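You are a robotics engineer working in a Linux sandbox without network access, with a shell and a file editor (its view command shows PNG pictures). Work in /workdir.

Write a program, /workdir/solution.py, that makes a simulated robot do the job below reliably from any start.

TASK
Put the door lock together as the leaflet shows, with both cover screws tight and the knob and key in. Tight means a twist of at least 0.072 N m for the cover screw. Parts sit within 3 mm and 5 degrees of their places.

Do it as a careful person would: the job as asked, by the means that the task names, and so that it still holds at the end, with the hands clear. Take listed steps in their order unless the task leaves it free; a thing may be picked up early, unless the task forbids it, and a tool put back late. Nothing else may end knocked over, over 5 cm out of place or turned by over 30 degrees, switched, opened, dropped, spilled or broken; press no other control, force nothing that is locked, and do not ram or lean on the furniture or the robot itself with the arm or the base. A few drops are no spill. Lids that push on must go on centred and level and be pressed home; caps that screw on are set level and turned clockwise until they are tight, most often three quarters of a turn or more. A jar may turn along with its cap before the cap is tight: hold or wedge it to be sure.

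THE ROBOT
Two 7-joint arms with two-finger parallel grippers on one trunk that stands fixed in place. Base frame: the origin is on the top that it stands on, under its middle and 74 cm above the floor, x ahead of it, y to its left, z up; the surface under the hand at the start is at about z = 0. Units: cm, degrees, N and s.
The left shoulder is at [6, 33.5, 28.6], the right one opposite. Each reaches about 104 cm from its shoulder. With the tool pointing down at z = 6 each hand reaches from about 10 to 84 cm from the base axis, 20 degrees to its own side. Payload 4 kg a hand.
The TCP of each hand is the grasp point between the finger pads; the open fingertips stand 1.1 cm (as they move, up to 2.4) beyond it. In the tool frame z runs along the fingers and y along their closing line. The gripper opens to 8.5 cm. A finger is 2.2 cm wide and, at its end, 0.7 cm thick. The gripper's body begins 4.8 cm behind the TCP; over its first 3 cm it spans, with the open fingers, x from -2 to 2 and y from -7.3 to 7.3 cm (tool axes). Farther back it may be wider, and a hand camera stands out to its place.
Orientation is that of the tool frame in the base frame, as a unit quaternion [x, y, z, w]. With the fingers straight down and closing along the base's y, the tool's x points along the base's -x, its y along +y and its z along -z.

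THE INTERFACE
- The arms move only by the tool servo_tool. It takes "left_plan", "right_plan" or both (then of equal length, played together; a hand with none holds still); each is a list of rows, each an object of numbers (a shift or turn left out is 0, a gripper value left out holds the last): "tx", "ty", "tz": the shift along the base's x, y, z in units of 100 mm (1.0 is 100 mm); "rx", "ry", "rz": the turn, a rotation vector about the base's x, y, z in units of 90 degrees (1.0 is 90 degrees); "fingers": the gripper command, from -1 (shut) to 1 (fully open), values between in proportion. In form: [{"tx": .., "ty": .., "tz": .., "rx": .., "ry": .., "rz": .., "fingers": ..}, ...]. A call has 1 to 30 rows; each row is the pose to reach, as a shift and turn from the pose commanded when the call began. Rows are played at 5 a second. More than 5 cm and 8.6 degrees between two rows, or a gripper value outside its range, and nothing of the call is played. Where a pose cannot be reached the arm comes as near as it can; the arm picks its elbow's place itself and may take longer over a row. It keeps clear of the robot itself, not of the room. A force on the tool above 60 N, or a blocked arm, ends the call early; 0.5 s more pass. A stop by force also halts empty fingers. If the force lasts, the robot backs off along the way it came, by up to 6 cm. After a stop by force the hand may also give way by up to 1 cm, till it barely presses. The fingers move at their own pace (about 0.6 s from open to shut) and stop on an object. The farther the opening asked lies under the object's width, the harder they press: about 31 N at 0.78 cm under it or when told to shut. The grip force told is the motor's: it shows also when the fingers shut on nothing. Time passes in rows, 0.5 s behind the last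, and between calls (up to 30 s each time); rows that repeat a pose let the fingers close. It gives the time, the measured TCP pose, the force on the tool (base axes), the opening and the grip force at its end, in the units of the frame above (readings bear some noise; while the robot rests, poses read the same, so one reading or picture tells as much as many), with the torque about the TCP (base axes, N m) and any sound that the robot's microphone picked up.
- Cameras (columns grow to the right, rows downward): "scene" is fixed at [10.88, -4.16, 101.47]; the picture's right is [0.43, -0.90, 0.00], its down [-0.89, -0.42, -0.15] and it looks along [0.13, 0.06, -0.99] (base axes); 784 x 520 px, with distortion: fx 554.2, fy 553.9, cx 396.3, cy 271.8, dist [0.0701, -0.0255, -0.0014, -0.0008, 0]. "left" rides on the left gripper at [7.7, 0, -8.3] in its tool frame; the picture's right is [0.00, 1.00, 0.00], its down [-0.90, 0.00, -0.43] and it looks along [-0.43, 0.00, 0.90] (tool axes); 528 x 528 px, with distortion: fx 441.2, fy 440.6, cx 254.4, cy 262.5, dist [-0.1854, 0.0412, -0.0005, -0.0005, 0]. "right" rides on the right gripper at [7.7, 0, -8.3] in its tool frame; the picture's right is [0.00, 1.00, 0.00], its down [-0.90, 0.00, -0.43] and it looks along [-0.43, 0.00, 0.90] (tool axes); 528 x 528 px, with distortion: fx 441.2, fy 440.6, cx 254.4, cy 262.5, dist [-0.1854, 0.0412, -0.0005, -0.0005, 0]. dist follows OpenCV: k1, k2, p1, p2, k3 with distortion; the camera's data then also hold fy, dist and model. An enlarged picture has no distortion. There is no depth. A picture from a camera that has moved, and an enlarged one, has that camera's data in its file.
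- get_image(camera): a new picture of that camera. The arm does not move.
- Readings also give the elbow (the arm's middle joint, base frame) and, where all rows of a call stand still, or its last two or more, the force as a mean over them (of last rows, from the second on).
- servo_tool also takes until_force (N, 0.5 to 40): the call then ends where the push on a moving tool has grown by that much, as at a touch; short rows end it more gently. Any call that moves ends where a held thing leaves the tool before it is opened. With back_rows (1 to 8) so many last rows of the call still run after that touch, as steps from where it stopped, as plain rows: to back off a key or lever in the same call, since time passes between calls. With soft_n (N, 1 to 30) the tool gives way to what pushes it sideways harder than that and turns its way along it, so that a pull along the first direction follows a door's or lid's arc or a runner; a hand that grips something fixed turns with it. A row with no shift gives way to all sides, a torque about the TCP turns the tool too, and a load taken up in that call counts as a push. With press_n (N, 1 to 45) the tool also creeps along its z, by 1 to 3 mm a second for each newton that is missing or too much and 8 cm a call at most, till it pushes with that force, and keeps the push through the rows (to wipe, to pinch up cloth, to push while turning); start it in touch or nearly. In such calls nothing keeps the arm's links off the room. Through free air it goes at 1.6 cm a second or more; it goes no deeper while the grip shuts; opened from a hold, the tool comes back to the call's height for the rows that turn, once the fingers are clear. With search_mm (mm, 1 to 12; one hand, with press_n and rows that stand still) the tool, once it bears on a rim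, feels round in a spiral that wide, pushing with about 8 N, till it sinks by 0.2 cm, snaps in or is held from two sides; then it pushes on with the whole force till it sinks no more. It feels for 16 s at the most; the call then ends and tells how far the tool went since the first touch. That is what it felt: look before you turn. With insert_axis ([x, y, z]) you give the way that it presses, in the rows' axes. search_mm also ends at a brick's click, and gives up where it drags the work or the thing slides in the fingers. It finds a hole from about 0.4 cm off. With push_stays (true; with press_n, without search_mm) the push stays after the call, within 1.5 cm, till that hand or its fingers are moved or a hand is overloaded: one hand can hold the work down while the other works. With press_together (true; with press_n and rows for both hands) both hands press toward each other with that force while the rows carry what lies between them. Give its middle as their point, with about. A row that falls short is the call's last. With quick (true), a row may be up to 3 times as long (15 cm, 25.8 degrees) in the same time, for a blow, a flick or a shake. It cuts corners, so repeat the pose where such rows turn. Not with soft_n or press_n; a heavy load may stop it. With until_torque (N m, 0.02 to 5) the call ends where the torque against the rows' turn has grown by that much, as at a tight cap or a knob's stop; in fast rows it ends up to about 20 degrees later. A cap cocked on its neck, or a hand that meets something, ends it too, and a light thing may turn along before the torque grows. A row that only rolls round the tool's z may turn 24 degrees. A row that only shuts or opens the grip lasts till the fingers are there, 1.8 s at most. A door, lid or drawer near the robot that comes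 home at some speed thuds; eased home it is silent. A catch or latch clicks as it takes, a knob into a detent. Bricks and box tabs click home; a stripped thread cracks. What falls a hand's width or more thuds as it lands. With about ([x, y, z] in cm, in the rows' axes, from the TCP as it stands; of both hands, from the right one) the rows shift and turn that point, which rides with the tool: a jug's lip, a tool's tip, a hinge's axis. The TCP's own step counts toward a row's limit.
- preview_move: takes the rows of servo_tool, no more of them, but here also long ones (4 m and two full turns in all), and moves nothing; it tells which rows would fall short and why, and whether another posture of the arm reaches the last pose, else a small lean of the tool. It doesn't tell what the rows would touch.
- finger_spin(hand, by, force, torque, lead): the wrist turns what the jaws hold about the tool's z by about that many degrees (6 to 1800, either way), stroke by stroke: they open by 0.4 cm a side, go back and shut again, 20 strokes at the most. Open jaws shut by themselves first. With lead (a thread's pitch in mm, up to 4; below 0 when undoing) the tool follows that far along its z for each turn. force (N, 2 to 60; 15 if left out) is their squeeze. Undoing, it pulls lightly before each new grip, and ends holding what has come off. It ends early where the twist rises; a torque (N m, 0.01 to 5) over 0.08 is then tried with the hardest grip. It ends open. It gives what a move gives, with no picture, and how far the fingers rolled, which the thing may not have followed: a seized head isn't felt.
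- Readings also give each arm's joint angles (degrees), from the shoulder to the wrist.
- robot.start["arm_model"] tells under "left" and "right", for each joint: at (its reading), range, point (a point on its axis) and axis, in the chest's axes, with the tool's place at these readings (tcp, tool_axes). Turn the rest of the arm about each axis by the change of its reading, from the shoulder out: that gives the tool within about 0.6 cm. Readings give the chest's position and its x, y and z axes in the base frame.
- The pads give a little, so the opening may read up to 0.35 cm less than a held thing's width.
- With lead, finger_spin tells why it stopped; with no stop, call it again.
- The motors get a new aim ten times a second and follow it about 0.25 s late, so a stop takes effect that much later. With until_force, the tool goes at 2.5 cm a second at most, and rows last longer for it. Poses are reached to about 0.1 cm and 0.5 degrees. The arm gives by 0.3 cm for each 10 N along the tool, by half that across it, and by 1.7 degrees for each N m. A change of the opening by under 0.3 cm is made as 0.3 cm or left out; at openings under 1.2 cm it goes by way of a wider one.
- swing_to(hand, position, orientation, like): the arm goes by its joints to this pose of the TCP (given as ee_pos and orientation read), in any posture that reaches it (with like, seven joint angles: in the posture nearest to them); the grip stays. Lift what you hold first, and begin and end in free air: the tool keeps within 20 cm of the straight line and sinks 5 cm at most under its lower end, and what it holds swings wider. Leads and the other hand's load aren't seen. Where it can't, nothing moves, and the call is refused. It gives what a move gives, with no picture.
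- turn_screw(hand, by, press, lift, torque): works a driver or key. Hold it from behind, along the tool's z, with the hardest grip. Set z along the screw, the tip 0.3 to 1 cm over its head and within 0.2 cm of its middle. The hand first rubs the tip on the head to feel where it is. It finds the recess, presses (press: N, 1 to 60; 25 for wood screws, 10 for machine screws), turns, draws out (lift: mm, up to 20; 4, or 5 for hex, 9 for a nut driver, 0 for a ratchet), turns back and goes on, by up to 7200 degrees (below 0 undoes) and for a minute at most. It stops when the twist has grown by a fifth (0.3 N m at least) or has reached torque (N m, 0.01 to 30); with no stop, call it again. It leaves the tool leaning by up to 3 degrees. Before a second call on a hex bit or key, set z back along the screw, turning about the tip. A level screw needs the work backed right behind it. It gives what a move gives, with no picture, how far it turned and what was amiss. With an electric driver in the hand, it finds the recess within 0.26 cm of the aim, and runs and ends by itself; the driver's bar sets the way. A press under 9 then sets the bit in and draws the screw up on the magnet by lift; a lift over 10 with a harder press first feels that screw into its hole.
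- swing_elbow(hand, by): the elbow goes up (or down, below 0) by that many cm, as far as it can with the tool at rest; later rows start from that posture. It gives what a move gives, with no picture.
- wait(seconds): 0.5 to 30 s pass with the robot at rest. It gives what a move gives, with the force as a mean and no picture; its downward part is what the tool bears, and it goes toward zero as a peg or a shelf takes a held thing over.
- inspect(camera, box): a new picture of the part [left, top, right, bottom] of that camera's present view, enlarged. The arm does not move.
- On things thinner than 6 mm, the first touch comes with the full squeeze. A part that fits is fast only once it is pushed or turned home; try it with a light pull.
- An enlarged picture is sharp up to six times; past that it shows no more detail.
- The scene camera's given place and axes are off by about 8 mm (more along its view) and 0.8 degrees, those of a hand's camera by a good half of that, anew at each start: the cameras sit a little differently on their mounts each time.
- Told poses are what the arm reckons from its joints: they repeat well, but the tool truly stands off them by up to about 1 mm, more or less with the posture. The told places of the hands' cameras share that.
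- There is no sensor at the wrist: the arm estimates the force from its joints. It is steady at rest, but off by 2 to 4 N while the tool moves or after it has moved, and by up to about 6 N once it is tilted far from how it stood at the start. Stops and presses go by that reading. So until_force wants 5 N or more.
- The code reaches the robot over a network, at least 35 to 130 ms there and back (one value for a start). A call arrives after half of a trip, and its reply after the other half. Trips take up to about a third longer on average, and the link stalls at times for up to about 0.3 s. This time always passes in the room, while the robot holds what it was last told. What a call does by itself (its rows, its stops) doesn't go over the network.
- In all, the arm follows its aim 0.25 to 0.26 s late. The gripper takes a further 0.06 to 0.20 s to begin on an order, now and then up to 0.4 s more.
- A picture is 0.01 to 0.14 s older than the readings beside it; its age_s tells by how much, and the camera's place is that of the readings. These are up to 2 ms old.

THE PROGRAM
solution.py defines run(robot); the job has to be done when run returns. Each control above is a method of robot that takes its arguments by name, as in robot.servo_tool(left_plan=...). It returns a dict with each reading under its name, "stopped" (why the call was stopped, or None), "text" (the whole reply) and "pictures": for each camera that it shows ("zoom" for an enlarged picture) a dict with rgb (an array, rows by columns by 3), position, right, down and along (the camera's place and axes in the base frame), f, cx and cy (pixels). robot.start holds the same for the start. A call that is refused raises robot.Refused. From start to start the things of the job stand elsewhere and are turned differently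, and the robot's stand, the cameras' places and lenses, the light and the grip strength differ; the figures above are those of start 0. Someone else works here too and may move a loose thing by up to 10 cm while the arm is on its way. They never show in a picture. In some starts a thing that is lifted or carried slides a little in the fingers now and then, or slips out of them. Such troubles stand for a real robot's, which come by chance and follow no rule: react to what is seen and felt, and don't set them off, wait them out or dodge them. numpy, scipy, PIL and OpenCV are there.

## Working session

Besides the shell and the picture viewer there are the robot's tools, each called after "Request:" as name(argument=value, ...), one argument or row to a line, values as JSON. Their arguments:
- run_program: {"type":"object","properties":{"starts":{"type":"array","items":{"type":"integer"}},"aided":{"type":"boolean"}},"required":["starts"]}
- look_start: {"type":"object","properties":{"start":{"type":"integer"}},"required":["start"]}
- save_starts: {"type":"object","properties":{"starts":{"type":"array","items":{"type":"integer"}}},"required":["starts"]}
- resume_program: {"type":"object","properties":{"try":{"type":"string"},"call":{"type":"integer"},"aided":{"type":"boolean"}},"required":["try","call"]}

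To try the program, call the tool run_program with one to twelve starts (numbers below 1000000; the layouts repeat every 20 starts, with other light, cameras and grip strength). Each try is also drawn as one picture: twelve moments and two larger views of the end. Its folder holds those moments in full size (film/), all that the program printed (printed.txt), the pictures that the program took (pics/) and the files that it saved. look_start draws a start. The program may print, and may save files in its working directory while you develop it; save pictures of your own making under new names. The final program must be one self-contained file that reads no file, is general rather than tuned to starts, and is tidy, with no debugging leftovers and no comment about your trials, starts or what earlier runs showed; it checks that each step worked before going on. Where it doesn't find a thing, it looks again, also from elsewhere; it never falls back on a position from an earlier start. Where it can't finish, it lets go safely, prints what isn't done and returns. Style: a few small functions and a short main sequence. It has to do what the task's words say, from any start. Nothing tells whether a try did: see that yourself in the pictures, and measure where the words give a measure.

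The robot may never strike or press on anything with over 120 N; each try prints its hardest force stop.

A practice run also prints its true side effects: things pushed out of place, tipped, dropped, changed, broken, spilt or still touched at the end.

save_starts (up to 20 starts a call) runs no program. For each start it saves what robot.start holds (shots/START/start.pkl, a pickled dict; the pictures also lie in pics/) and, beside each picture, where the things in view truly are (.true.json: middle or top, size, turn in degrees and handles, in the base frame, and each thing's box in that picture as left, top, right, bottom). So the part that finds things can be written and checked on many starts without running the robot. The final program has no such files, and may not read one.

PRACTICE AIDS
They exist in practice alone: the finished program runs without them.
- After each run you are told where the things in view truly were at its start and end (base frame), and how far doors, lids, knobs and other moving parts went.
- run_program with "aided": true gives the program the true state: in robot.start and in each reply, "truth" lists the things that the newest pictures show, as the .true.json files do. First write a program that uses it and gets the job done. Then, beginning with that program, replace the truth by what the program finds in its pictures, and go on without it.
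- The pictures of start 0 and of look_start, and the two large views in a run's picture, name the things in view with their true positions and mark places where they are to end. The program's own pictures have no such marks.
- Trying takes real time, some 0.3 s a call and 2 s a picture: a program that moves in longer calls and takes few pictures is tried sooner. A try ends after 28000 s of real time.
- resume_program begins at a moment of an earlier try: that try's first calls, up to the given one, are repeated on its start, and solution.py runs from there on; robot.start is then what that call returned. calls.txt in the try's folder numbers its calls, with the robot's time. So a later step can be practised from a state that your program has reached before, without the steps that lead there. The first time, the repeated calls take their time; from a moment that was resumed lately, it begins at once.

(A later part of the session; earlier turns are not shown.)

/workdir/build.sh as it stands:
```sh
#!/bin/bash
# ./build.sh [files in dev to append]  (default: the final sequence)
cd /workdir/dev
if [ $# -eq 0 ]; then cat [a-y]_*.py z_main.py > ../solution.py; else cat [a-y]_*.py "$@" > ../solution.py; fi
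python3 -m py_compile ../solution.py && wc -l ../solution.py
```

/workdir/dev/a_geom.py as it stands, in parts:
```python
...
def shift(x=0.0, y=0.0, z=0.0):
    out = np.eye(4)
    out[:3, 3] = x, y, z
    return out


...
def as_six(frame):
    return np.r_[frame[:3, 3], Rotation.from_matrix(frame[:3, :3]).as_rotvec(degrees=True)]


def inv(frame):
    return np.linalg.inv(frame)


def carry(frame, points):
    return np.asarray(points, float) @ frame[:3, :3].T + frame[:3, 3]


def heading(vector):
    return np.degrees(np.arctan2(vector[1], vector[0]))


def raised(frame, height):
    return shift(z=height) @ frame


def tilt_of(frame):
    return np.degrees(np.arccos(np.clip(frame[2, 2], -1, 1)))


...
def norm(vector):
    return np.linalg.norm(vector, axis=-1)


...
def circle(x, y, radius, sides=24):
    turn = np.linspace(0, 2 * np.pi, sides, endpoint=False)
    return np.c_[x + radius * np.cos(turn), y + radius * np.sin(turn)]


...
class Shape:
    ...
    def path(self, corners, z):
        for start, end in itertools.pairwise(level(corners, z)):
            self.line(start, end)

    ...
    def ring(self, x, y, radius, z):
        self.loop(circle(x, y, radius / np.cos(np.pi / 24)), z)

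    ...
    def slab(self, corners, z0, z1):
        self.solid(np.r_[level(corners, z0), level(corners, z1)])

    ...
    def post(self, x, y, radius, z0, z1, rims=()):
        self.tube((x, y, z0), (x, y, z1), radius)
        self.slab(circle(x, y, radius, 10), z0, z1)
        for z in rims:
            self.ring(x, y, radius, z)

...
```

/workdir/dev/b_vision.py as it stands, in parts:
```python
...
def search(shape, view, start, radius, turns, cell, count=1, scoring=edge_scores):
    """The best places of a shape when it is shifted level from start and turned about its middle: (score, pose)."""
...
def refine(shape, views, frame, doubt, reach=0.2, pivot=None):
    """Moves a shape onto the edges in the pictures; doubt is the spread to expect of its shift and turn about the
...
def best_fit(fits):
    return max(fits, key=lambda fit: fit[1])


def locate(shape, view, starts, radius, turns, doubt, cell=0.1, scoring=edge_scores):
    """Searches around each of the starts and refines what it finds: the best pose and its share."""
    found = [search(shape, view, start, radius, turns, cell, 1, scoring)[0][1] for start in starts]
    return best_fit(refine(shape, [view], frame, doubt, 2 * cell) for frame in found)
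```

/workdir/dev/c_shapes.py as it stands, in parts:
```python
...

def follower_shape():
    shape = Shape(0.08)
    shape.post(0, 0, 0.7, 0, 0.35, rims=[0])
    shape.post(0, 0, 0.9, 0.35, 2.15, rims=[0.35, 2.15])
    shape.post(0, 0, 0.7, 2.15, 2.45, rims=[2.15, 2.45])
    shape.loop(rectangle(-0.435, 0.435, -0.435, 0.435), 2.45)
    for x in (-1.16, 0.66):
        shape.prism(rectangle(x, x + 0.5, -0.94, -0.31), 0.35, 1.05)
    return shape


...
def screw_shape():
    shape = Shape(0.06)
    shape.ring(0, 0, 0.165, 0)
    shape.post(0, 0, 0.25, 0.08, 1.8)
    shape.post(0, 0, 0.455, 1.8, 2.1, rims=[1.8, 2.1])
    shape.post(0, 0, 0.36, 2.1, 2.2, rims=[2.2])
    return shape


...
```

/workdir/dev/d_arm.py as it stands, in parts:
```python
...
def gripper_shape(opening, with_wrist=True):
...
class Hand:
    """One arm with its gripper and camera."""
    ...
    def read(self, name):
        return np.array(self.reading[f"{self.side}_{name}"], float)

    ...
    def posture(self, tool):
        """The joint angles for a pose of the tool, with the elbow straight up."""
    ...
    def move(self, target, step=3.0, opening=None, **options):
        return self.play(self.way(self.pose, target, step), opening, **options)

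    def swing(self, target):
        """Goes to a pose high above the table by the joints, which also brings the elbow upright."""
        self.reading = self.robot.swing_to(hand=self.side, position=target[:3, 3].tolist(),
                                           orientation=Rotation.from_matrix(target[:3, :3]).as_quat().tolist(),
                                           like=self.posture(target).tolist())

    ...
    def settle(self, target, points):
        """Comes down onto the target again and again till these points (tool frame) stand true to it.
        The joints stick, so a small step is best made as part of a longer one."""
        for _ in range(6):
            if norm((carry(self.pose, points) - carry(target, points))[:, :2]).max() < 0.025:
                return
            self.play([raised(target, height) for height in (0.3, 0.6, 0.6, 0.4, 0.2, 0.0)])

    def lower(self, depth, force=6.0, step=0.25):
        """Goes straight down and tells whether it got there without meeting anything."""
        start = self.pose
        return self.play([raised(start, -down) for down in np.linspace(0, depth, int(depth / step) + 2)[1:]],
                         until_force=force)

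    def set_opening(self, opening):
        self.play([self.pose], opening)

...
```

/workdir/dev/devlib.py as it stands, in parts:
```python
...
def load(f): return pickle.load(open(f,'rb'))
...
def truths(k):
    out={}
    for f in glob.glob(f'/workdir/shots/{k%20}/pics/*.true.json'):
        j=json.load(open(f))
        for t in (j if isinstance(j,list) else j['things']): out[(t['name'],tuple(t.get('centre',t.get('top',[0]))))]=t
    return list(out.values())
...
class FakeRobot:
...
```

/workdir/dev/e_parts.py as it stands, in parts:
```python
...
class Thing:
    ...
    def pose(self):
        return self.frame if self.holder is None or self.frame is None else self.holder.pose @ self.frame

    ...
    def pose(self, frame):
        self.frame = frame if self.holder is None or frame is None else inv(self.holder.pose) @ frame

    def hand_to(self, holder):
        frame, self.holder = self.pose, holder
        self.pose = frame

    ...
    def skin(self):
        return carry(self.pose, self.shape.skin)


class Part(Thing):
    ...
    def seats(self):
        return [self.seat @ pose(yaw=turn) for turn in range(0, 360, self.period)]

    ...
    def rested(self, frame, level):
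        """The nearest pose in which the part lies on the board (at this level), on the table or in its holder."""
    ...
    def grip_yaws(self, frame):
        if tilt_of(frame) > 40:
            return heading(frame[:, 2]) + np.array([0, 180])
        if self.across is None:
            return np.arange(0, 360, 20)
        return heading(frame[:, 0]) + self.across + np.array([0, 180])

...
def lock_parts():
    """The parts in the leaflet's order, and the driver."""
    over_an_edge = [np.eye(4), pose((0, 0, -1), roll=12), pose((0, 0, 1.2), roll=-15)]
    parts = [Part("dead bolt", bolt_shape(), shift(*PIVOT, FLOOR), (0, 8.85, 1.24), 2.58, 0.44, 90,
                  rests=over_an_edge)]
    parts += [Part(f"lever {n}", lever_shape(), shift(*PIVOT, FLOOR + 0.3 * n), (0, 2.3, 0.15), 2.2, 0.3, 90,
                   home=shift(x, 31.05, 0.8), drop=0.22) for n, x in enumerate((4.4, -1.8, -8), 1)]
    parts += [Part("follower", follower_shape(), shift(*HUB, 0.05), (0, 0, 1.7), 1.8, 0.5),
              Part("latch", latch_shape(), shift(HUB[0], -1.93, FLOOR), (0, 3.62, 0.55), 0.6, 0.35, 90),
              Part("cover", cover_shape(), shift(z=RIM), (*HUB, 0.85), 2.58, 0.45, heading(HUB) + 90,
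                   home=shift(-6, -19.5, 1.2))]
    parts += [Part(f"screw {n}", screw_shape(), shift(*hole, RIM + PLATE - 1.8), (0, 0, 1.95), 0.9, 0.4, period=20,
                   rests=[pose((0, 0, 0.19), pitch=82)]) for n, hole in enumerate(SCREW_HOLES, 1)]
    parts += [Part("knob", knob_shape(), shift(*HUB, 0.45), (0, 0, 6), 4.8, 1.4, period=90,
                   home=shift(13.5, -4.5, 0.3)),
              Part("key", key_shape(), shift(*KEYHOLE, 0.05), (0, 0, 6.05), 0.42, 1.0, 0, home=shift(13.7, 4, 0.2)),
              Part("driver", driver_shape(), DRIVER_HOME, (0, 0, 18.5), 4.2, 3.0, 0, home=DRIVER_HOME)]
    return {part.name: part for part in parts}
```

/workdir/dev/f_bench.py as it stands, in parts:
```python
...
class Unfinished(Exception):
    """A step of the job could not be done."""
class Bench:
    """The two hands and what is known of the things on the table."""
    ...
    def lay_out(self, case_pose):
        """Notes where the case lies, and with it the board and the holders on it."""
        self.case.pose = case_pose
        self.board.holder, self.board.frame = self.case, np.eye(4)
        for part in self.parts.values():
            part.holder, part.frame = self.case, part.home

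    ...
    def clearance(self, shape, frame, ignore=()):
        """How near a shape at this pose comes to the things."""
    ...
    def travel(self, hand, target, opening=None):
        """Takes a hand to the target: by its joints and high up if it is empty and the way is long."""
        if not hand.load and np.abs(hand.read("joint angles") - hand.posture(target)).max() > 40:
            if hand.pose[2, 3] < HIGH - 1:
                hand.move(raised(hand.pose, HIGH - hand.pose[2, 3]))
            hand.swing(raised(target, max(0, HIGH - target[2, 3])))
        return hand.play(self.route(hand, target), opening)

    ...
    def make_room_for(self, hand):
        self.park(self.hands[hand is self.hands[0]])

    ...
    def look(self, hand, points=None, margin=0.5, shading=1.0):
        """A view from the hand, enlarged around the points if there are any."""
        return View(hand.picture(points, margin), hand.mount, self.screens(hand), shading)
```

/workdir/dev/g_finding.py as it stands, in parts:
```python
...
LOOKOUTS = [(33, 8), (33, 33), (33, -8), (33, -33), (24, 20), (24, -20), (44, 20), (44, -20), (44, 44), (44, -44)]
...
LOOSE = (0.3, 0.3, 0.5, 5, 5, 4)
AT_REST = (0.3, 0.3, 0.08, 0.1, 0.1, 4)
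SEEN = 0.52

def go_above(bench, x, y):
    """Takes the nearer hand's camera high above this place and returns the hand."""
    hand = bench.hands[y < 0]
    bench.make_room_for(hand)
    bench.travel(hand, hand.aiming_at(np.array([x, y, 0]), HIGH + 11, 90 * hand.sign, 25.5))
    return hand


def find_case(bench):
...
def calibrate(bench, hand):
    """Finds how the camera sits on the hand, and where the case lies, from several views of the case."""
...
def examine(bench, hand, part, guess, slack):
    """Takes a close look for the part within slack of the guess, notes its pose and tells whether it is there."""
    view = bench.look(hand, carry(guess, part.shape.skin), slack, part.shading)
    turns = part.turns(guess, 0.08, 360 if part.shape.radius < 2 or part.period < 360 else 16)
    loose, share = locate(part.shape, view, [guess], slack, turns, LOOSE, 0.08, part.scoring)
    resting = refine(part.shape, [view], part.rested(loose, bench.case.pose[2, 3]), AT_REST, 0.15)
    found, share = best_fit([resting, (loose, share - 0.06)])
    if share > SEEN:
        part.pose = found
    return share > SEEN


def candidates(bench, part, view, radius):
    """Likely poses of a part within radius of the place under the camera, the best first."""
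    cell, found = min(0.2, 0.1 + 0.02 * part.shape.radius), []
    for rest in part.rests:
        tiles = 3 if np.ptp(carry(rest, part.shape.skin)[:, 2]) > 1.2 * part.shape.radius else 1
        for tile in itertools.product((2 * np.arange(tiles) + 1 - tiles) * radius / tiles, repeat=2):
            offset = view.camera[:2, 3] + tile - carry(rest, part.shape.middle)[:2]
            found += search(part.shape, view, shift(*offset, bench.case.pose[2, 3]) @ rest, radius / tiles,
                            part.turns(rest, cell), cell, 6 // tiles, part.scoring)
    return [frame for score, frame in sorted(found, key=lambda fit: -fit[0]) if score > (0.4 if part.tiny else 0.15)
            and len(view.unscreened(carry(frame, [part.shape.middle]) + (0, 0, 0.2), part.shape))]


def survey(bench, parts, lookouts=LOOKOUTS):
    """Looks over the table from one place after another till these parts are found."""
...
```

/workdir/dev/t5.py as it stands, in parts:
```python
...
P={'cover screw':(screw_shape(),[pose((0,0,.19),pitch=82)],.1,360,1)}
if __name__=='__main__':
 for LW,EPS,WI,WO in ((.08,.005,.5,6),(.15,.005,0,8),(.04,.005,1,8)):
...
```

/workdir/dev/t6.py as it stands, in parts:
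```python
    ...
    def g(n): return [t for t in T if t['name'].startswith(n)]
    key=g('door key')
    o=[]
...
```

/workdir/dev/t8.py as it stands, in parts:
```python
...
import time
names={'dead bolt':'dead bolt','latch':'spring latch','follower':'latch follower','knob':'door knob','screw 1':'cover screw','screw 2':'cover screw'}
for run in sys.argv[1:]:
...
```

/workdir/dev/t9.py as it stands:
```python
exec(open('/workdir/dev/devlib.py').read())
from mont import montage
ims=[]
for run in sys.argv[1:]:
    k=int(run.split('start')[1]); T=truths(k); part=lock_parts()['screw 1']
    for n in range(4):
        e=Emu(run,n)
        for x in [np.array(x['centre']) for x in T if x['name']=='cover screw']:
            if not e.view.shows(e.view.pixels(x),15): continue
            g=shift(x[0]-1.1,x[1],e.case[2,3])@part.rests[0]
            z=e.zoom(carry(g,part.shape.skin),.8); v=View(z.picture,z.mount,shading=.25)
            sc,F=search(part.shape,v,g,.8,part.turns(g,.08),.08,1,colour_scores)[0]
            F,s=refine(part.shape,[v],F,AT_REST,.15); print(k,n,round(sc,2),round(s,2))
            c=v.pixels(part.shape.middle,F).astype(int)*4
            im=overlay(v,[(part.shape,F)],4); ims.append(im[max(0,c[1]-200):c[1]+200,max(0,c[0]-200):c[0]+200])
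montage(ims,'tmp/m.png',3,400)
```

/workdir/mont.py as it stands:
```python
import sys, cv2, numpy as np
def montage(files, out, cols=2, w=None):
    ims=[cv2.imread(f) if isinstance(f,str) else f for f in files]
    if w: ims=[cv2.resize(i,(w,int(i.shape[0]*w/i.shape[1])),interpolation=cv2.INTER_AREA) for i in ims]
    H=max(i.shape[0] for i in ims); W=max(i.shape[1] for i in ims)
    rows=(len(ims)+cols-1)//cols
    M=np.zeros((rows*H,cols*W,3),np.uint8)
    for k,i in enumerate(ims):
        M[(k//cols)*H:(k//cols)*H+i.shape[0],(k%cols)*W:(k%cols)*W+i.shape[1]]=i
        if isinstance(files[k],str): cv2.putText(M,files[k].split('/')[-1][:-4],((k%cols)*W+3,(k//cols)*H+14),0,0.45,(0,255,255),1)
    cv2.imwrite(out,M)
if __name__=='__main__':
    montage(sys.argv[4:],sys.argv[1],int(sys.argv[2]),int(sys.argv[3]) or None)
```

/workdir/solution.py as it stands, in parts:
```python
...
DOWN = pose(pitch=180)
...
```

View /workdir/tmp/m.png

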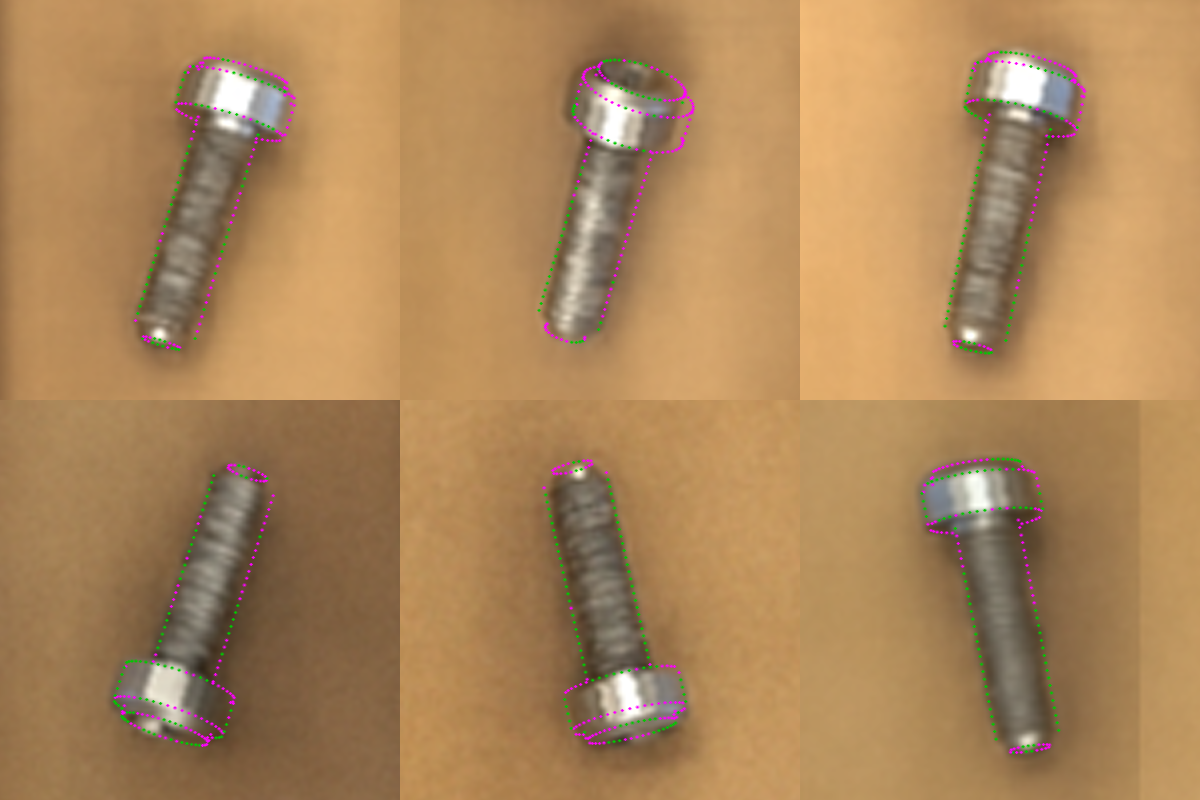

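```bash
cd /workdir && python3 - <<'EOF'
p='/workdir/dev/c_shapes.py'; s=open(p).read()
s=s.replace('''    shape.post(0, 0, 0.25, 0.08, 1.8)
    shape.post(0, 0, 0.455, 1.8, 2.1, rims=[1.8, 2.1])
    shape.post(0, 0, 0.36, 2.1, 2.2, rims=[2.2])''','''    shape.post(0, 0, 0.22, 0.08, 1.8)
    shape.post(0, 0, 0.44, 1.8, 2.13, rims=[1.8])
    shape.ring(0, 0, 0.36, 2.2)
    shape.slab(circle(0, 0, 0.36, 10), 2.13, 2.2)''')
open(p,'w').write(s)
p='/workdir/dev/g_finding.py'; s=open(p).read()
s=s.replace('''    loose, share = locate(part.shape, view, [guess], slack, turns, LOOSE, 0.08, part.scoring)
''','''    (score, near), = search(part.shape, view, guess, slack, turns, 0.08, 1, part.scoring)
    loose, share = refine(part.shape, [view], near, LOOSE)
''').replace('''    if share > SEEN:
        part.pose = found
    return share > SEEN
''','''    there = ((share + score) / 2 if part.tiny else share) > SEEN
    if there:
        part.pose = found
    return there
''').replace("SEEN = 0.52","SEEN = 0.56").replace(" + (0, 0, 0.2), part.shape",", part.shape")
open(p,'w').write(s)
p='/workdir/dev/b_vision.py'; s=open(p).read()
s=s.replace('''def locate(shape, view, starts, radius, turns, doubt, cell=0.1, scoring=edge_scores):''','''def locate(shape, view, starts, radius, turns, doubt):''').replace('''    found = [search(shape, view, start, radius, turns, cell, 1, scoring)[0][1] for start in starts]
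    return best_fit(refine(shape, [view], frame, doubt, 2 * cell) for frame in found)''','''    found = [search(shape, view, start, radius, turns, 0.1)[0][1] for start in starts]
    return best_fit(refine(shape, [view], frame, doubt) for frame in found)''')
open(p,'w').write(s)
EOF
python3 dev/t9.py runs/009_start29 runs/009_start32
cat > dev/h_handling.py <<'EOF'


# ---------------------------------------------------------------- picking and placing

UPRIGHT_LEANS = (0, 10, -10, 20, -20, 30, -30)
LYING_LEANS = (50, -50, 45, -45, 58, -58)
ROOM_TO_GRIP, ROOM_TO_LET_GO = 1.6, 0.45
HELD = (0.1, 0.06, 0.04, 1, 1.5, 1.5)
SLIPPED = (0.3, 0.06, 0.3, 2, 8, 3)
DRIFT = (0.2, 0.2, 0.15, 0.2, 0.2, 0.5)


def room_at(bench, part, tool, opening):
    """How freely the gripper comes down to this pose."""
    gripper = gripper_shape(round(opening, 1))
    return min(bench.clearance(gripper, raised(tool, height), [part]) for height in (0, 1, 2.5, 5))


def effort(hand, tool):
    return max(hand.strain([tool, raised(tool, 8)]), 0.7)


def plan(bench, part, seats):
    """The hand, yaw, lean and opening that take the part from where it lies to one of the seats most easily."""
    lying, options = tilt_of(part.pose) > 40, []
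    leans = LYING_LEANS if lying else UPRIGHT_LEANS
    for hand, yaw, lean in itertools.product(bench.hands, part.grip_yaws(part.pose), leans):
        taking = part.grip(part.pose, yaw, lean)
        for seat in seats if effort(hand, taking) < 1.04 else ():
            setting = bench.case.pose @ seat @ inv(part.pose) @ taking
            strain = max(effort(hand, taking), effort(hand, setting))
            wrist_turn = abs(hand.posture(taking)[6] - hand.posture(setting)[6])
            cost = strain + 10 * max(0, strain - 0.92) + abs(abs(lean) - abs(leans[0])) / 80 + wrist_turn / 1500
            if strain < 1.04:
                options.append((cost, hand, yaw, lean, taking, setting))
    options.sort(key=lambda option: option[0])
    for extra, margin in ((ROOM_TO_GRIP, 0.3), (ROOM_TO_GRIP, -0.05), (0.7, -0.05)):
        for _, hand, yaw, lean, taking, setting in options[:150]:
            if (room_at(bench, part, taking, part.width + extra) > margin
                    and room_at(bench, part, raised(setting, part.drop), part.width + ROOM_TO_LET_GO) > margin):
                return hand, yaw, lean, part.width + extra
    raise Unfinished(f"no hand can get at the {part.name}")


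def pick(bench, part, seats):
    """Takes hold of the part and tells whether that worked."""
    hand, yaw, lean, opening = plan(bench, part, seats)
    bench.make_room_for(hand)
    grip = part.grip(part.pose, yaw, lean)
    clear = part.skin[:, 2].max() - carry(grip, gripper_shape(round(opening, 1)).skin)[:, 2].min() + 0.8
    bench.travel(hand, raised(grip, clear + 5), opening)
    for height, slack in ((clear, 2.0), (clear, 0.5)):
        before = part.middle
        if not examine(bench, hand, part, part.pose, slack):
            part.pose = None
            return False
        if norm(part.middle - before) > 1.2:
            return False
        grip = part.grip(part.pose, yaw, lean)
        hand.move(raised(grip, height), step=1.5)
    hand.lower(hand.pose[2, 3] - grip[2, 3])
    if hand.pose[2, 3] < grip[2, 3] + 0.2:
        hand.set_opening(0)
        if max(0.12, part.width - 0.6) < hand.opening < part.width + 0.2:
            hand.load = part
            part.hand_to(hand)
            return True
    let_go(bench, hand, opening, clear)
    return False


def let_go(bench, hand, opening, rise):
    hand.set_opening(opening)
    if hand.load:
        hand.load.hand_to(bench.case)
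        hand.load = None
    hand.move(raised(hand.pose, rise), step=1.0)


def measure(bench, hand):
    """Measures the lock and the held part in the same view and tells whether the part is still in the hand."""
    part, landmark = hand.load, bench.landmark
    whole, close = bench.look(hand), bench.look(hand, part.skin, 0.8, part.shading)
    found, share = refine(landmark.shape, [whole], landmark.pose, DRIFT, 0.3)
    if share > 0.5:
        bench.case.pose = found @ inv(landmark.pose) @ bench.case.pose
    pivot = hand.pose @ shift(*carry(part.frame, part.pinch))
    starts = [part.pose @ pose(yaw=turn) for turn in (range(-45, 45, 10) if part.period == 90 else [0])]
    found, share = best_fit(refine(part.shape, [close], start, HELD, 0.15, pivot) for start in starts)
    part.pose = found
    return share > 0.4


def best_seat(bench, hand, seats):
    """The seat to which the hand brings its load most easily."""
    part = hand.load

    def cost(seat):
        tool = raised(bench.case.pose @ seat @ inv(part.frame), part.drop)
        turn = norm(as_six(inv(hand.pose) @ tool)[3:])
        strain = effort(hand, tool)
        return strain + 10 * max(0, strain - 0.92) + turn / 600 - 3 * min(room_at(bench, part, tool, part.width + ROOM_TO_LET_GO), 0.3)

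    return min(seats, key=cost)


def place(bench, hand, seats):
    """Sets the held part on one of the seats and lets go; tells whether it got there."""
    part = hand.load
    seat = best_seat(bench, hand, seats)

    def above(height):
        return raised(bench.case.pose @ seat @ inv(part.frame), height)

    entry = next(height for height in np.arange(0.3, 9, 0.1)
                 if bench.clearance(part.shape, raised(bench.case.pose @ seat, height), [part]) > 0.2)
    bench.travel(hand, above(entry + 1.5))
    for _ in range(3):
        for _ in range(2):
            if not measure(bench, hand):
                return False
            seat = best_seat(bench, hand, seats)
            hand.move(above(max(entry, hand.pose[2, 3] - above(0)[2, 3])), step=1.0)
            hand.move(above(entry), step=0.5)
            hand.settle(above(entry), carry(part.frame, [(0, 0, 0), part.pinch]))
        hand.lower(entry - part.drop)
        if measure(bench, hand) and is_seated(bench, part, seats, 0.15 + part.drop):
            let_go(bench, hand, part.width + ROOM_TO_LET_GO, entry + 4)
            return True
        hand.move(raised(hand.pose, above(entry)[2, 3] - hand.pose[2, 3]), step=0.5)
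    raise Unfinished(f"the {part.name} does not go in")


def is_seated(bench, part, seats, slack=0.2):
    offsets = [as_six(inv(bench.case.pose @ seat) @ part.pose) for seat in seats]
    return any(norm(off[:3]) < slack and norm(off[3:]) < 3.5 for off in offsets)


def fit(bench, part):
    """Brings a part to its seat, and sees that it lies there."""
    for _ in range(6):
        if part.frame is None:
            survey(bench, [part])
        if part.frame is None:
            raise Unfinished(f"the {part.name} was not found")
        if pick(bench, part, part.seats()):
            hand = part.holder
            if place(bench, hand, part.seats()) and examine(bench, hand, part, bench.case.pose @ part.seat, 0.3):
                if is_seated(bench, part, part.seats()):
                    return
    raise Unfinished(f"the {part.name} could not be fitted")
EOF
cat > dev/debug.py <<'EOF'

import pickle, time, os, sys, traceback
np.set_printoptions(suppress=True, linewidth=200)
LOG = open('log.txt','a', buffering=1)
class Counter:
    n = 0; t = 0
    def __init__(s, r): s._r = r; s.start = r.start; s.Refused = r.Refused
    def __getattr__(s, k):
        f = getattr(s._r, k)
        def g(**a):
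            Counter.n += 1
            r = f(**a); Counter.t = r.get('t', Counter.t); Counter.last = r
            if r.get('stopped'): log('  STOP', k, str(r['stopped'])[:150])
            return r
        return g
def log(*a): print(f'[{Counter.n}]', *a, file=LOG)
def six(F): return ' '.join(f'{v:.2f}' for v in as_six(F)[:3]) + ' | ' + ' '.join(f'{v:.1f}' for v in as_six(F)[3:])
def dump(name, v, **more):
    pickle.dump(dict(mount=v.mount, pic=v.picture, **more), open(name+'.pkl','wb'))
def _wrap(owner, name, after):
    old = owner[name] if isinstance(owner, dict) else getattr(owner, name)
    def new(*a, **k):
        r = old(*a, **k); after(r, *a, **k); return r
    if isinstance(owner, dict): owner[name] = new
    else: setattr(owner, name, new)
def _moved(h, T, what):
    e = as_six(inv(T)@h.pose); d = int(np.abs(h.read('joint angles')-h.posture(h.pose)).max())
    if norm(e[:3]) > .25 or norm(e[3:]) > 1 or d > 45: log(what, h.side[0], np.round(T[:3,3],1), 'err %.2f %.1f'%(norm(e[:3]),norm(e[3:])), h.read('joint angles').round().astype(int), 'drift', d)
G = globals(); B = [None]; FITS = []
_wrap(Bench, 'travel', lambda r, b, h, T, *a, **k: _moved(h, T, 'travel'))
def _refined(r, shape, views, frame, *a, **k): FITS.append((shape, views, frame, r))
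_wrap(G, 'refine', _refined)
def _keep(tag):
    if not os.path.isdir('fits'): os.mkdir('fits')
    names = {id(t.shape): t.name for t in B[0].things}; by = {}
    for shape, views, start, (F, s) in FITS:
        for v in views:
            d = by.setdefault(id(v), dict(mount=v.mount, pic=v.picture, fits=[], screens=[(names.get(id(a), 'fingers'), p, m) for a, p, m in v.screens], opening=[h.opening for h in B[0].hands]))
            d['fits'].append((names.get(id(shape)), start, F, s))
    for i, d in enumerate(by.values()):
        pic = dict(d['pic']); pic['png'] = cv2.imencode('.png', pic.pop('rgb'))[1]; d['pic'] = pic
        pickle.dump(d, open(f'fits/{Counter.n:03d}_{tag}{i}.pkl', 'wb'))
    out = ' '.join(f'{s:.2f}' for *_, (F, s) in FITS[:4]); FITS.clear(); return out
def _examined(r, b, h, part, guess, slack):
    sh = _keep('ex')
    log('examine', part.name, h.side[0], sh, six(inv(b.case.pose) @ (part.pose if r else guess)), '' if r else 'NO')
_wrap(G, 'examine', _examined)
_old_measure = measure
def measure(b, h, *a, **k):
    FITS.clear(); c0, f0 = b.case.pose, h.load.frame; part = h.load
    r = _old_measure(b, h, *a, **k)
    log('measure', _keep('me'), 'case', six(inv(c0) @ b.case.pose), ' hand', six(inv(f0) @ part.frame), ' off', six(inv(b.case.pose @ part.seat) @ part.pose), 'w %.2f' % h.opening, '' if r else 'LOST')
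    return r
_wrap(G, 'plan', lambda r, b, part, seats: log('PLAN', part.name, r[0].side, np.round(r[1:], 1)))
_wrap(G, 'pick', lambda r, b, part, seats: log('pick', r, 'w', [round(h.opening, 2) for h in b.hands]))
_old_lower = Hand.lower
def _lower(h, depth, *a, **k):
    s = h.pose; r = _old_lower(h, depth, *a, **k); d = (h.pose - s)[:3, 3]
    log('lower %.2f' % depth, r, 'went', d.round(2), 'F', h.read('ft_force')); return r
Hand.lower = _lower
_old_settle = Hand.settle
def _settle(h, T, pts):
    n = Counter.n; e0 = (carry(h.pose, pts) - carry(T, pts))[0]; _old_settle(h, T, pts)
    log('settle', Counter.n - n, e0.round(3), (carry(h.pose, pts) - carry(T, pts)).round(3).tolist())
Hand.settle = _settle
def save(b, tag):
    st = dict(n=Counter.n, start=START[0], mounts=[h.mount for h in b.hands], landmark=b.landmark.name, loads=[h.load and h.load.name for h in b.hands],
              things={t.name: (t.frame, getattr(t.holder, 'name', getattr(t.holder, 'side', None))) for t in b.things}, reading={k: v for k, v in Counter.last.items() if k != 'pictures'})
    pickle.dump(st, open(f'state_{tag}.pkl', 'wb')); log('=====', tag, 't', Counter.t); FITS.clear()
START = [None]
def begin(robot):
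    """A bench, from the saved state named in /workdir/resume.txt when this is a resumed try."""
    r = Counter(robot); name = open('/workdir/resume.txt').read().strip() if robot.start['t'] > 0 else None
    if not name:
        START[0] = robot.start; B[0] = Bench(r); return B[0], None
    st = pickle.load(open(name, 'rb')); r.start = START[0] = st['start']; b = B[0] = Bench(r); Counter.n = st['n']; Counter.last = st['reading']
    by = {**{t.name: t for t in b.things}, **{h.side: h for h in b.hands}, None: None}
    for h, m, l in zip(b.hands, st['mounts'], st['loads']): h.mount, h.load, h.reading = m, by[l], {**st['reading'], **robot.start}
    for t in b.things: t.frame, t.holder = st['things'][t.name][0], by[st['things'][t.name][1]]
    b.landmark = by[st['landmark']]
    return b, name.split('state_')[1][:-4]
EOF
cat > dev/exp7.py <<'EOF'

def prepare(b):
    find_case(b)
    for h in b.hands: calibrate(b, h)
    knob = b.parts['knob']
    if not examine(b, go_above(b, *LOOKOUTS[2]), knob, knob.pose, 0.8): knob.pose = None
    survey(b, b.parts.values())
def run(robot):
    b, done = begin(robot)
    steps = [('ready', lambda: prepare(b))] + [(n.replace(' ', ''), lambda n=n: fit(b, b.parts[n])) for n in list(b.parts)[:7]]
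    if done: steps = steps[[n for n, _ in steps].index(done) + 1:]
    try:
        for n, f in steps:
            f(); save(b, n)
    except Unfinished as e:
        print('unfinished', e); log('unfinished', e)
EOF
cat > dev/t10.py <<'EOF'
exec(open('/workdir/dev/devlib.py').read())
import time
def layout(k):
    T=truths(k); b=Bench(FakeRobot(k)); key=[t for t in T if t['name']=='door key'][0]['centre']
    b.lay_out(shift(round(key[0]-13.7),round((key[1]-4)*2)/2,1)); n=1
    for t in T:
        nm={'dead bolt':'dead bolt','spring latch':'latch','latch follower':'follower','door knob':'knob','cover screw':'screw'}.get(t['name'])
        if not nm: continue
        if nm=='screw': nm=f'screw {n}'; n+=1
        p=b.parts[nm]; R=pose(yaw=t['yaw']+90)@p.rests[0]; c=np.array(t['centre'])
        p.pose=shift(*(c-carry(R,p.shape.middle)))@R
        if nm!='dead bolt': p.pose=p.rested(p.pose,1.0)
        elif t['tilt']>2: p.pose=raised(p.pose,.5)
    return b
if __name__=='__main__':
  for k in range(20):
    b=layout(k); o=[]; t=time.time()
    for p in b.parts.values():
        if p.frame is None: continue
        try:
            h,yaw,lean,w=plan(b,p,p.seats()); T=p.grip(p.pose,yaw,lean)
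            o.append(f"{p.name[:2]}:{h.side[0]}{lean or ''}{'!' if w<p.width+1 else ''}/{effort(h,T):.2f}".replace('/0.70','').replace('/0.','/'))
        except Unfinished: o.append(p.name[:3]+':NONE')
        p.frame=p.seat
    print(k,' '.join(o),round(time.time()-t))
EOF
timeout 550 python3 dev/t10.py
```

```text
29 0 0.83 0.43
29 0 0.82 0.68
29 1 0.76 0.52
29 2 0.82 0.41
32 0 0.84 0.59
32 2 0.8 0.44
0 de:r-10 le:r/73 le:r le:r fo:r la:r co:l scr:NONE scr:NONE kn:l ke:r dr:r 10
1 de:r le:r le:r le:r fo:l la:r-10/76 co:l scr:NONE scr:NONE kn:l ke:r dr:r 17
2 de:r le:l/79 le:r/90 le:r/71 fo:l la:r co:l scr:NONE scr:NONE kn:r ke:r dr:r 11
3 de:l le:r/73 le:r le:r fo:r la:l co:l scr:NONE scr:NONE kn:r ke:r dr:r 11
4 de:l-10 le:r-10 le:r le:r fo:r la:l co:l10 scr:NONE scr:NONE kn:l ke:l dr:r 11
5 de:l le:r le:r le:r fo:r la:l/79 co:l scr:NONE scr:NONE kn:r ke:r dr:r 13
6 de:r le:r/73 le:r le:r fo:l la:l co:l scr:NONE scr:NONE kn:l ke:r dr:r 7
7 de:l-10 le:r/73 le:r le:r fo:l la:r co:l scr:NONE scr:NONE kn:r ke:r dr:r 7
8 de:r/85 le:r le:r le:r fo:r la:r/71 co:l scr:NONE scr:NONE kn:r ke:r dr:r 9
9 de:r le:r10/86 le:r10 le:r10 fo:l/79 la:l co:l scr:NONE scr:NONE kn:l ke:r dr:r 7
10 de:r-10 le:r le:r le:r fo:l/75 la:l co:l10/83 scr:NONE scr:NONE kn:r ke:r dr:r 5
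11 de:r le:l/79 le:r/88 le:r fo:l la:r co:l scr:NONE scr:NONE kn:l ke:r dr:r 9
12 de:r le:l le:r le:r fo:l la:r co:r/1.02 scr:NONE kn:r ke:l dr:r 8
13 de:r le:r10 le:r/75 le:r fo:r la:l-20/81 co:l scr:NONE scr:NONE kn:r ke:r dr:r 15
14 de:r/80 le:l le:r le:r fo:l la:r co:r/1.01 scr:NONE scr:NONE kn:r ke:l dr:r 13
15 de:r/76 le:r/72 le:r le:r fo:l10/91 la:l/75 co:l scr:NONE scr:NONE kn:r ke:r dr:r 10
16 de:l-10/78 le:r le:r le:r fo:r la:l/92 co:l scr:NONE scr:NONE kn:r ke:r dr:r 6
17 de:r le:r le:r le:r fo:l la:l co:l10/84 scr:NONE scr:NONE kn:r ke:r dr:r 9
18 de:l-10/81 le:r/73 le:r le:r fo:r la:l co:l scr:NONE scr:NONE kn:r ke:r dr:r 13
19 de:r le:r10 le:r/73 le:r fo:l/71 la:l/76 co:l scr:NONE scr:NONE kn:r ke:r dr:r 13
```

```bash
cd /workdir && python3 - <<'EOF'
p='/workdir/dev/h_handling.py'; s=open(p).read()
s=s.replace("""            cost = strain + 10 * max(0, strain - 0.92) + abs(abs(lean) - abs(leans[0])) / 80 + wrist_turn / 1500
""","""            cost = (strain + 10 * max(0, strain - 0.92) + abs(abs(lean) - abs(leans[0])) / 80 + wrist_turn / 1500
                    + norm(part.middle - hand.shoulder) / 300)
""")
open(p,'w').write(s)
EOF
./build.sh debug.py exp7.py
```

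```text
1249 ../solution.py
```

Request:
run_program(
  starts=[0],
  aided=true,
)

```text
start 0: the program ran to its end; ended at 309 s after 179 calls; force stops 0; side effects: none; picture: runs/010_start0/film.png
truly, at the start (base frame, cm): dead bolt middle [18.0, 10.4, 1.5], turned 49.0 degrees; lock lever middle [26.0, 26.2, 2.0], turned -90.0 degrees; lock lever middle [32.2, 26.2, 2.0], turned -90.0 degrees; lock lever middle [38.4, 26.2, 2.0], turned -90.0 degrees; latch follower middle [42.3, 14.5, 2.2], turned -79.0 degrees; spring latch middle [47.5, 13.5, 1.9], turned -90.0 degrees; lock cover middle [28.0, -26.0, 2.9], turned -90.0 degrees; door knob middle [47.5, -11.0, 5.1], turned -90.0 degrees; door key middle [47.7, -2.5, 4.8], turned -90.0 degrees; cover screw middle [41.4, -15.6, 1.3], turned 35.0 degrees; cover screw middle [45.8, -21.2, 1.3], turned 51.0 degrees; electric cross screwdriver middle [46.9, -31.5, 16.9], turned -90.0 degrees; way bar (green end pushed in: it drives in; red: o middle [46.4, -31.5, 11.8], slid to 0.5 (shut -0.5, open 0.5); electric cross screwdriver shaft middle [47.0, -31.5, 6.5], turned to -0.0 degrees (shut 0.0, open 360.0); tool block middle [47.0, -31.5, 4.5], turned -90.0 degrees; lock leaflet middle [63.7, -6.5, 13.3], turned -90.0 degrees
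truly, at the end (base frame, cm): dead bolt middle [31.5, -2.3, 2.3], turned -90.0 degrees; lock lever middle [32.2, 26.2, 2.0], turned -90.0 degrees; lock lever middle [31.5, -4.7, 2.0], turned -90.0 degrees; spring latch middle [47.5, 13.5, 1.9], turned -90.0 degrees; lock cover middle [28.0, -26.0, 2.9], turned -90.0 degrees; door knob middle [47.5, -11.0, 5.1], turned -90.0 degrees; cover screw middle [41.4, -15.6, 1.3], turned 35.0 degrees; cover screw middle [45.8, -21.2, 1.3], turned 51.0 degrees; lock case middle [33.9, -6.4, 2.5], turned -90.0 degrees; lock work board middle [36.5, -6.5, 2.3], turned -90.0 degrees; electric cross screwdriver middle [46.9, -31.5, 16.9], turned -90.0 degrees; way bar (green end pushed in: it drives in; red: o middle [46.4, -31.5, 11.8], slid to 0.5 (shut -0.5, open 0.5); tool block middle [47.0, -31.5, 4.5], turned -90.0 degrees; cross screwdriver middle [34.0, -41.5, 2.5], turned 0.0 degrees; lock leaflet middle [63.7, -6.5, 13.3], turned -90.0 degrees; washing tub middle [48.5, -62.5, 5.0], turned -90.0 degrees
truly, parts that move: way bar (green end pushed in: it drives in; red: o slides from -5 (shut) to 5 (open) mm: 5 at the start, 5 to 5 on the way, 5 at the end; electric cross screwdriver shaft turns from 0 (shut) to 360 (open) degrees: -0 at the start, -0 to -0 on the way, -0 at the end
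unfinished no hand can get at the lever 1
```

```bash
cd /workdir && cut -c1-200 runs/010_start0/log.txt
```

```text
[32] examine knob r 0.49 0.86 0.84 0.45 13.67 -4.53 0.36 | 0.0 -0.0 -30.0 
[36] examine dead bolt l 0.69 0.54 -13.44 19.82 -0.09 | -2.9 -2.4 140.7 
[37] examine follower l 0.87 0.87 8.36 20.86 0.06 | -0.0 -0.0 11.2 
[38] examine latch l 0.84 0.82 13.64 15.54 -0.00 | -0.0 -0.0 0.5 
[39] examine screw 1 l 0.76 0.61 7.39 -8.26 0.32 | 57.8 66.6 -66.1 
[40] examine screw 2 l 0.11 0.12 3.63 2.96 0.19 | 118.1 0.0 -135.8 NO
[41] examine screw 2 l 0.00 0.11 -1.34 -6.78 0.19 | -105.3 22.3 121.1 NO
[45] examine screw 2 l 0.12 0.08 10.81 19.20 0.19 | -111.9 11.7 128.7 NO
[50] examine screw 2 r 0.73 0.70 12.98 -15.07 0.19 | -111.8 12.0 128.6 
[50] ===== ready t 112.7
[50] PLAN dead bolt left [230.7   0.    4.2]
[54] examine dead bolt l 0.06 0.07 -13.44 19.82 -0.09 | -2.9 -2.4 140.7 NO
[54] pick False w [4.16, 8.51]
[59] examine dead bolt l 0.82 0.81 -16.79 22.77 -1.04 | -0.0 0.0 125.7 
[59] PLAN dead bolt right [215.6 -10.    4.2]
[64] examine dead bolt r 0.86 0.86 -16.77 22.90 -1.04 | -0.0 0.0 125.5 
[66] examine dead bolt r 0.92 0.93 -16.76 22.91 -0.99 | 0.0 0.0 125.5 
[68] lower 1.17 True went [-0.02  0.03 -1.16] F [-0.8  1.2  2.5]
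[69] pick True w [4.16, 2.59]
[72] measure 0.76 0.78 case -0.01 -0.00 0.04 | -0.0 -0.0 -0.0  hand -0.10 -0.04 0.09 | -0.6 -0.3 -0.4  off -0.03 -0.00 4.19 | -0.5 -0.4 -0.1 w 2.59 
[76] settle 2 [-0.067 -0.011  0.104] [[-0.015, -0.002, 0.019], [0.012, 0.001, 0.0]]
[78] measure 0.72 0.74 case -0.01 0.03 0.04 | -0.0 -0.0 -0.0  hand -0.03 -0.01 0.05 | -0.4 0.3 0.0  off -0.04 -0.04 2.63 | -0.5 0.3 -0.1 w 2.59 
[86] settle 6 [ 0.028 -0.028 -0.019] [[-0.068, -0.021, -0.108], [-0.045, -0.025, -0.08]]
[87] lower 2.57 True went [ 0.05 -0.02 -2.48] F [-0.6 -0.2  2. ]
[89] measure 0.74 0.68 case 0.00 -0.02 -0.03 | -0.1 -0.1 -0.1  hand 0.03 -0.01 0.06 | -0.3 0.1 0.1  off 0.02 -0.05 0.14 | -0.3 -0.0 0.2 w 2.59 
[92] examine dead bolt r 0.76 0.68 -2.44 -0.02 0.20 | 1.1 -0.3 0.1 
[92] PLAN dead bolt right [269.9   0.    4.2]
[96] examine dead bolt r 0.82 0.66 -2.42 -0.28 0.27 | -0.6 1.4 -0.1 
[98] examine dead bolt r 0.88 0.58 -2.43 -0.27 0.33 | -1.1 1.0 -0.2 
[100]   STOP servo_tool stopped in row 5 (right hand): the force on the tool changed by as much as was asked; the commanded pose now lies on the row's line, as far along as t
[100] lower 1.60 False went [ 0.02  0.01 -0.32] F [-1.8  1.   2.2]
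[102] pick False w [4.16, 4.22]
[102] PLAN dead bolt right [269.7   0.    4.2]
[104] examine dead bolt r 0.81 0.75 -2.44 -0.30 0.24 | -0.7 1.5 -0.1 
[106] examine dead bolt r 0.85 0.69 -2.41 -0.37 0.29 | -0.8 0.5 -0.2 
[108]   STOP servo_tool stopped in row 5 (right hand): the force on the tool changed by as much as was asked; the commanded pose now lies on the row's line, as far along as t
[108] lower 1.68 False went [-0.04 -0.08 -0.42] F [-1.3 -0.2  2.7]
[110] pick False w [4.16, 4.22]
[110] PLAN dead bolt right [269.6 -10.    4.2]
[112] examine dead bolt r 0.84 0.60 -2.41 -0.24 0.36 | -0.9 -0.3 0.1 
[114] examine dead bolt r 0.85 0.52 -2.40 -0.36 0.35 | -1.2 -0.2 0.3 
[116]   STOP servo_tool stopped in row 5 (right hand): the force on the tool changed by as much as was asked; the commanded pose now lies on the row's line, as far along as t
[116] lower 1.34 False went [-0.01 -0.04 -0.47] F [-1.1  0.   2.6]
[118] pick False w [4.16, 4.22]
[118] PLAN dead bolt right [270.1 -10.    4.2]
[120] examine dead bolt r 0.83 0.44 -2.42 -0.23 0.35 | -0.9 -0.1 0.1 
[122] examine dead bolt r 0.91 0.55 -2.40 -0.23 0.43 | -0.6 0.0 0.1 
[124] lower 1.26 True went [ 0.04  0.03 -1.24] F [-1.2  0.3  1.9]
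[125] pick True w [4.16, 2.59]
[128] measure 0.70 0.93 case -0.03 -0.08 -0.01 | -0.0 0.0 0.2  hand 0.01 -0.01 0.01 | 0.0 0.1 0.4  off -0.01 0.08 4.19 | 0.1 0.2 0.2 w 2.59 
[131] settle 1 [ 0.035 -0.022  0.017] [[0.024, -0.006, 0.02], [0.016, -0.006, 0.016]]
[133] measure 0.77 0.93 case 0.01 0.01 -0.03 | 0.0 -0.1 -0.1  hand -0.00 0.01 -0.02 | 0.1 0.1 -0.0  off 0.02 -0.01 2.73 | 0.1 0.2 0.1 w 2.59 
[135] settle 0 [ 0.014 -0.002 -0.026] [[0.014, -0.002, -0.026], [0.002, -0.004, -0.008]]
[136] lower 2.67 True went [-0.03  0.01 -2.61] F [-2.   0.4  0.5]
[138] measure 0.90 0.89 case 0.02 0.03 0.02 | 0.1 -0.1 -0.2  hand 0.01 -0.03 0.01 | -0.1 -0.2 -0.1  off -0.06 -0.06 0.08 | -0.2 -0.0 -0.1 w 2.59 
[141] examine dead bolt r 0.86 0.66 -2.46 -0.08 0.36 | -0.3 -0.2 -0.1 
[141] ===== deadbolt t 254.9
[141] PLAN lever 1 left [89.8  0.   3.8]
[147] examine lever 1 l 0.88 0.79 4.38 30.84 1.09 | -0.1 -0.3 0.3 
[149] examine lever 1 l 0.86 0.74 4.36 30.85 1.10 | -0.0 0.7 0.4 
[151] lower 1.15 True went [ 0.05  0.   -1.18] F [-0.6 -0.5 -1.2]
[152] pick True w [2.21, 3.04]
[155] measure 0.40 0.77 case -0.00 0.00 -0.00 | -0.0 -0.0 0.0  hand 0.08 -0.03 -0.04 | 0.3 -0.0 -0.0  off 0.06 -0.07 3.86 | 0.2 -0.1 0.1 w 2.21 
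[163] settle 6 [ 0.027 -0.034 -0.016] [[0.097, -0.022, -0.049], [0.09, -0.022, -0.042]]
[165] measure 0.46 0.78 case -0.00 0.00 -0.00 | -0.0 -0.0 0.0  hand 0.02 -0.01 -0.02 | 0.1 -0.0 0.0  off 0.12 -0.04 2.33 | 0.3 0.2 0.2 w 2.21 
[173] settle 6 [ 0.023 -0.034 -0.041] [[-0.007, -0.033, -0.071], [-0.016, -0.033, -0.083]]
[174]   STOP servo_tool stopped in row 9 (left hand): the force on the tool changed by as much as was asked; the commanded pose now lies on the row's line, as far along as th
[174] lower 2.18 False went [ 0.05 -0.03 -1.97] F [-0.5 -2.9  2. ]
[176] measure 0.75 0.85 case 0.10 -0.08 0.14 | 0.1 0.0 0.0  hand -0.01 0.02 0.01 | -0.3 -0.3 0.1  off -0.07 0.04 0.22 | -0.5 -0.4 0.4 w 2.21 
[179] examine lever 1 l 0.86 0.84 -2.51 0.04 0.87 | 0.1 0.2 0.8 
[179] unfinished no hand can get at the lever 1
```

```bash
cd /workdir && echo /workdir/runs/010_start0/state_ready.pkl > resume.txt && cat > dev/exp8.py <<'EOF'

def run(robot):
    b, done = begin(robot); rng = np.random.default_rng(1)
    for h in b.hands[::-1]:
        b.make_room_for(h); c = b.case.middle; y0 = heading(c - h.shoulder) + 180; n = 0
        for z, yaws in ((14, (-140, -70, 0, 70, 140)), (8, (-90, 90))):
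            for yaw in yaws:
                T = pose((c[0], c[1], z), y0 + yaw) @ DOWN
                h.move(raised(h.pose, 32 - h.pose[2, 3])); h.swing(raised(T, 32 - z)); h.move(T, opening=6.0)
                dump(f'{h.side}_y{n}', b.look(h), tool=h.pose, w=h.opening, case=b.case.pose, joints=h.read('joint angles')); n += 1
        for n, w in enumerate((7.0, 4.0, 1.5)):
            h.set_opening(w); dump(f'{h.side}_p{n}', b.look(h, carry(h.pose, [(x, y, z) for x in (-1.1, 1.1) for y in (-w/2-.7, w/2+.7) for z in (-1.5, 2.4)]), .3), tool=h.pose, w=h.opening)
        # stiction: rows relative to the commanded pose, no correction
        T = h.pose
        def rel(steps, **k):
            h.reading = h.robot.servo_tool(**{h.side + '_plan': [dict(tx=s[0]/10, ty=s[1]/10, tz=s[2]/10) for s in steps]}, **k)
        cum = np.zeros(3)
        for name, zs in (('hop', (0.3, 0.6, 0.6, 0.4, 0.2, 0.0)), ('big', (1, 2, 2, 1.5, 1, .5, .25, 0.0)), ('direct', (0, 0))):
            for d in ((0, 0), (0, 0), (.05, 0), (0, 0), (0, .05), (-.1, 0), (0, -.1), (.05, .05), (0, 0)):
                rel([(d[0], d[1], z) for z in zs]); cum[:2] += d
                log(h.side, name, cum[:2].round(2), 'err', ((h.pose - T)[:3, 3] - cum).round(3), as_six(h.pose @ inv(T))[3:].round(2))
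EOF
./build.sh debug.py exp8.py
```

```text
1254 ../solution.py
```

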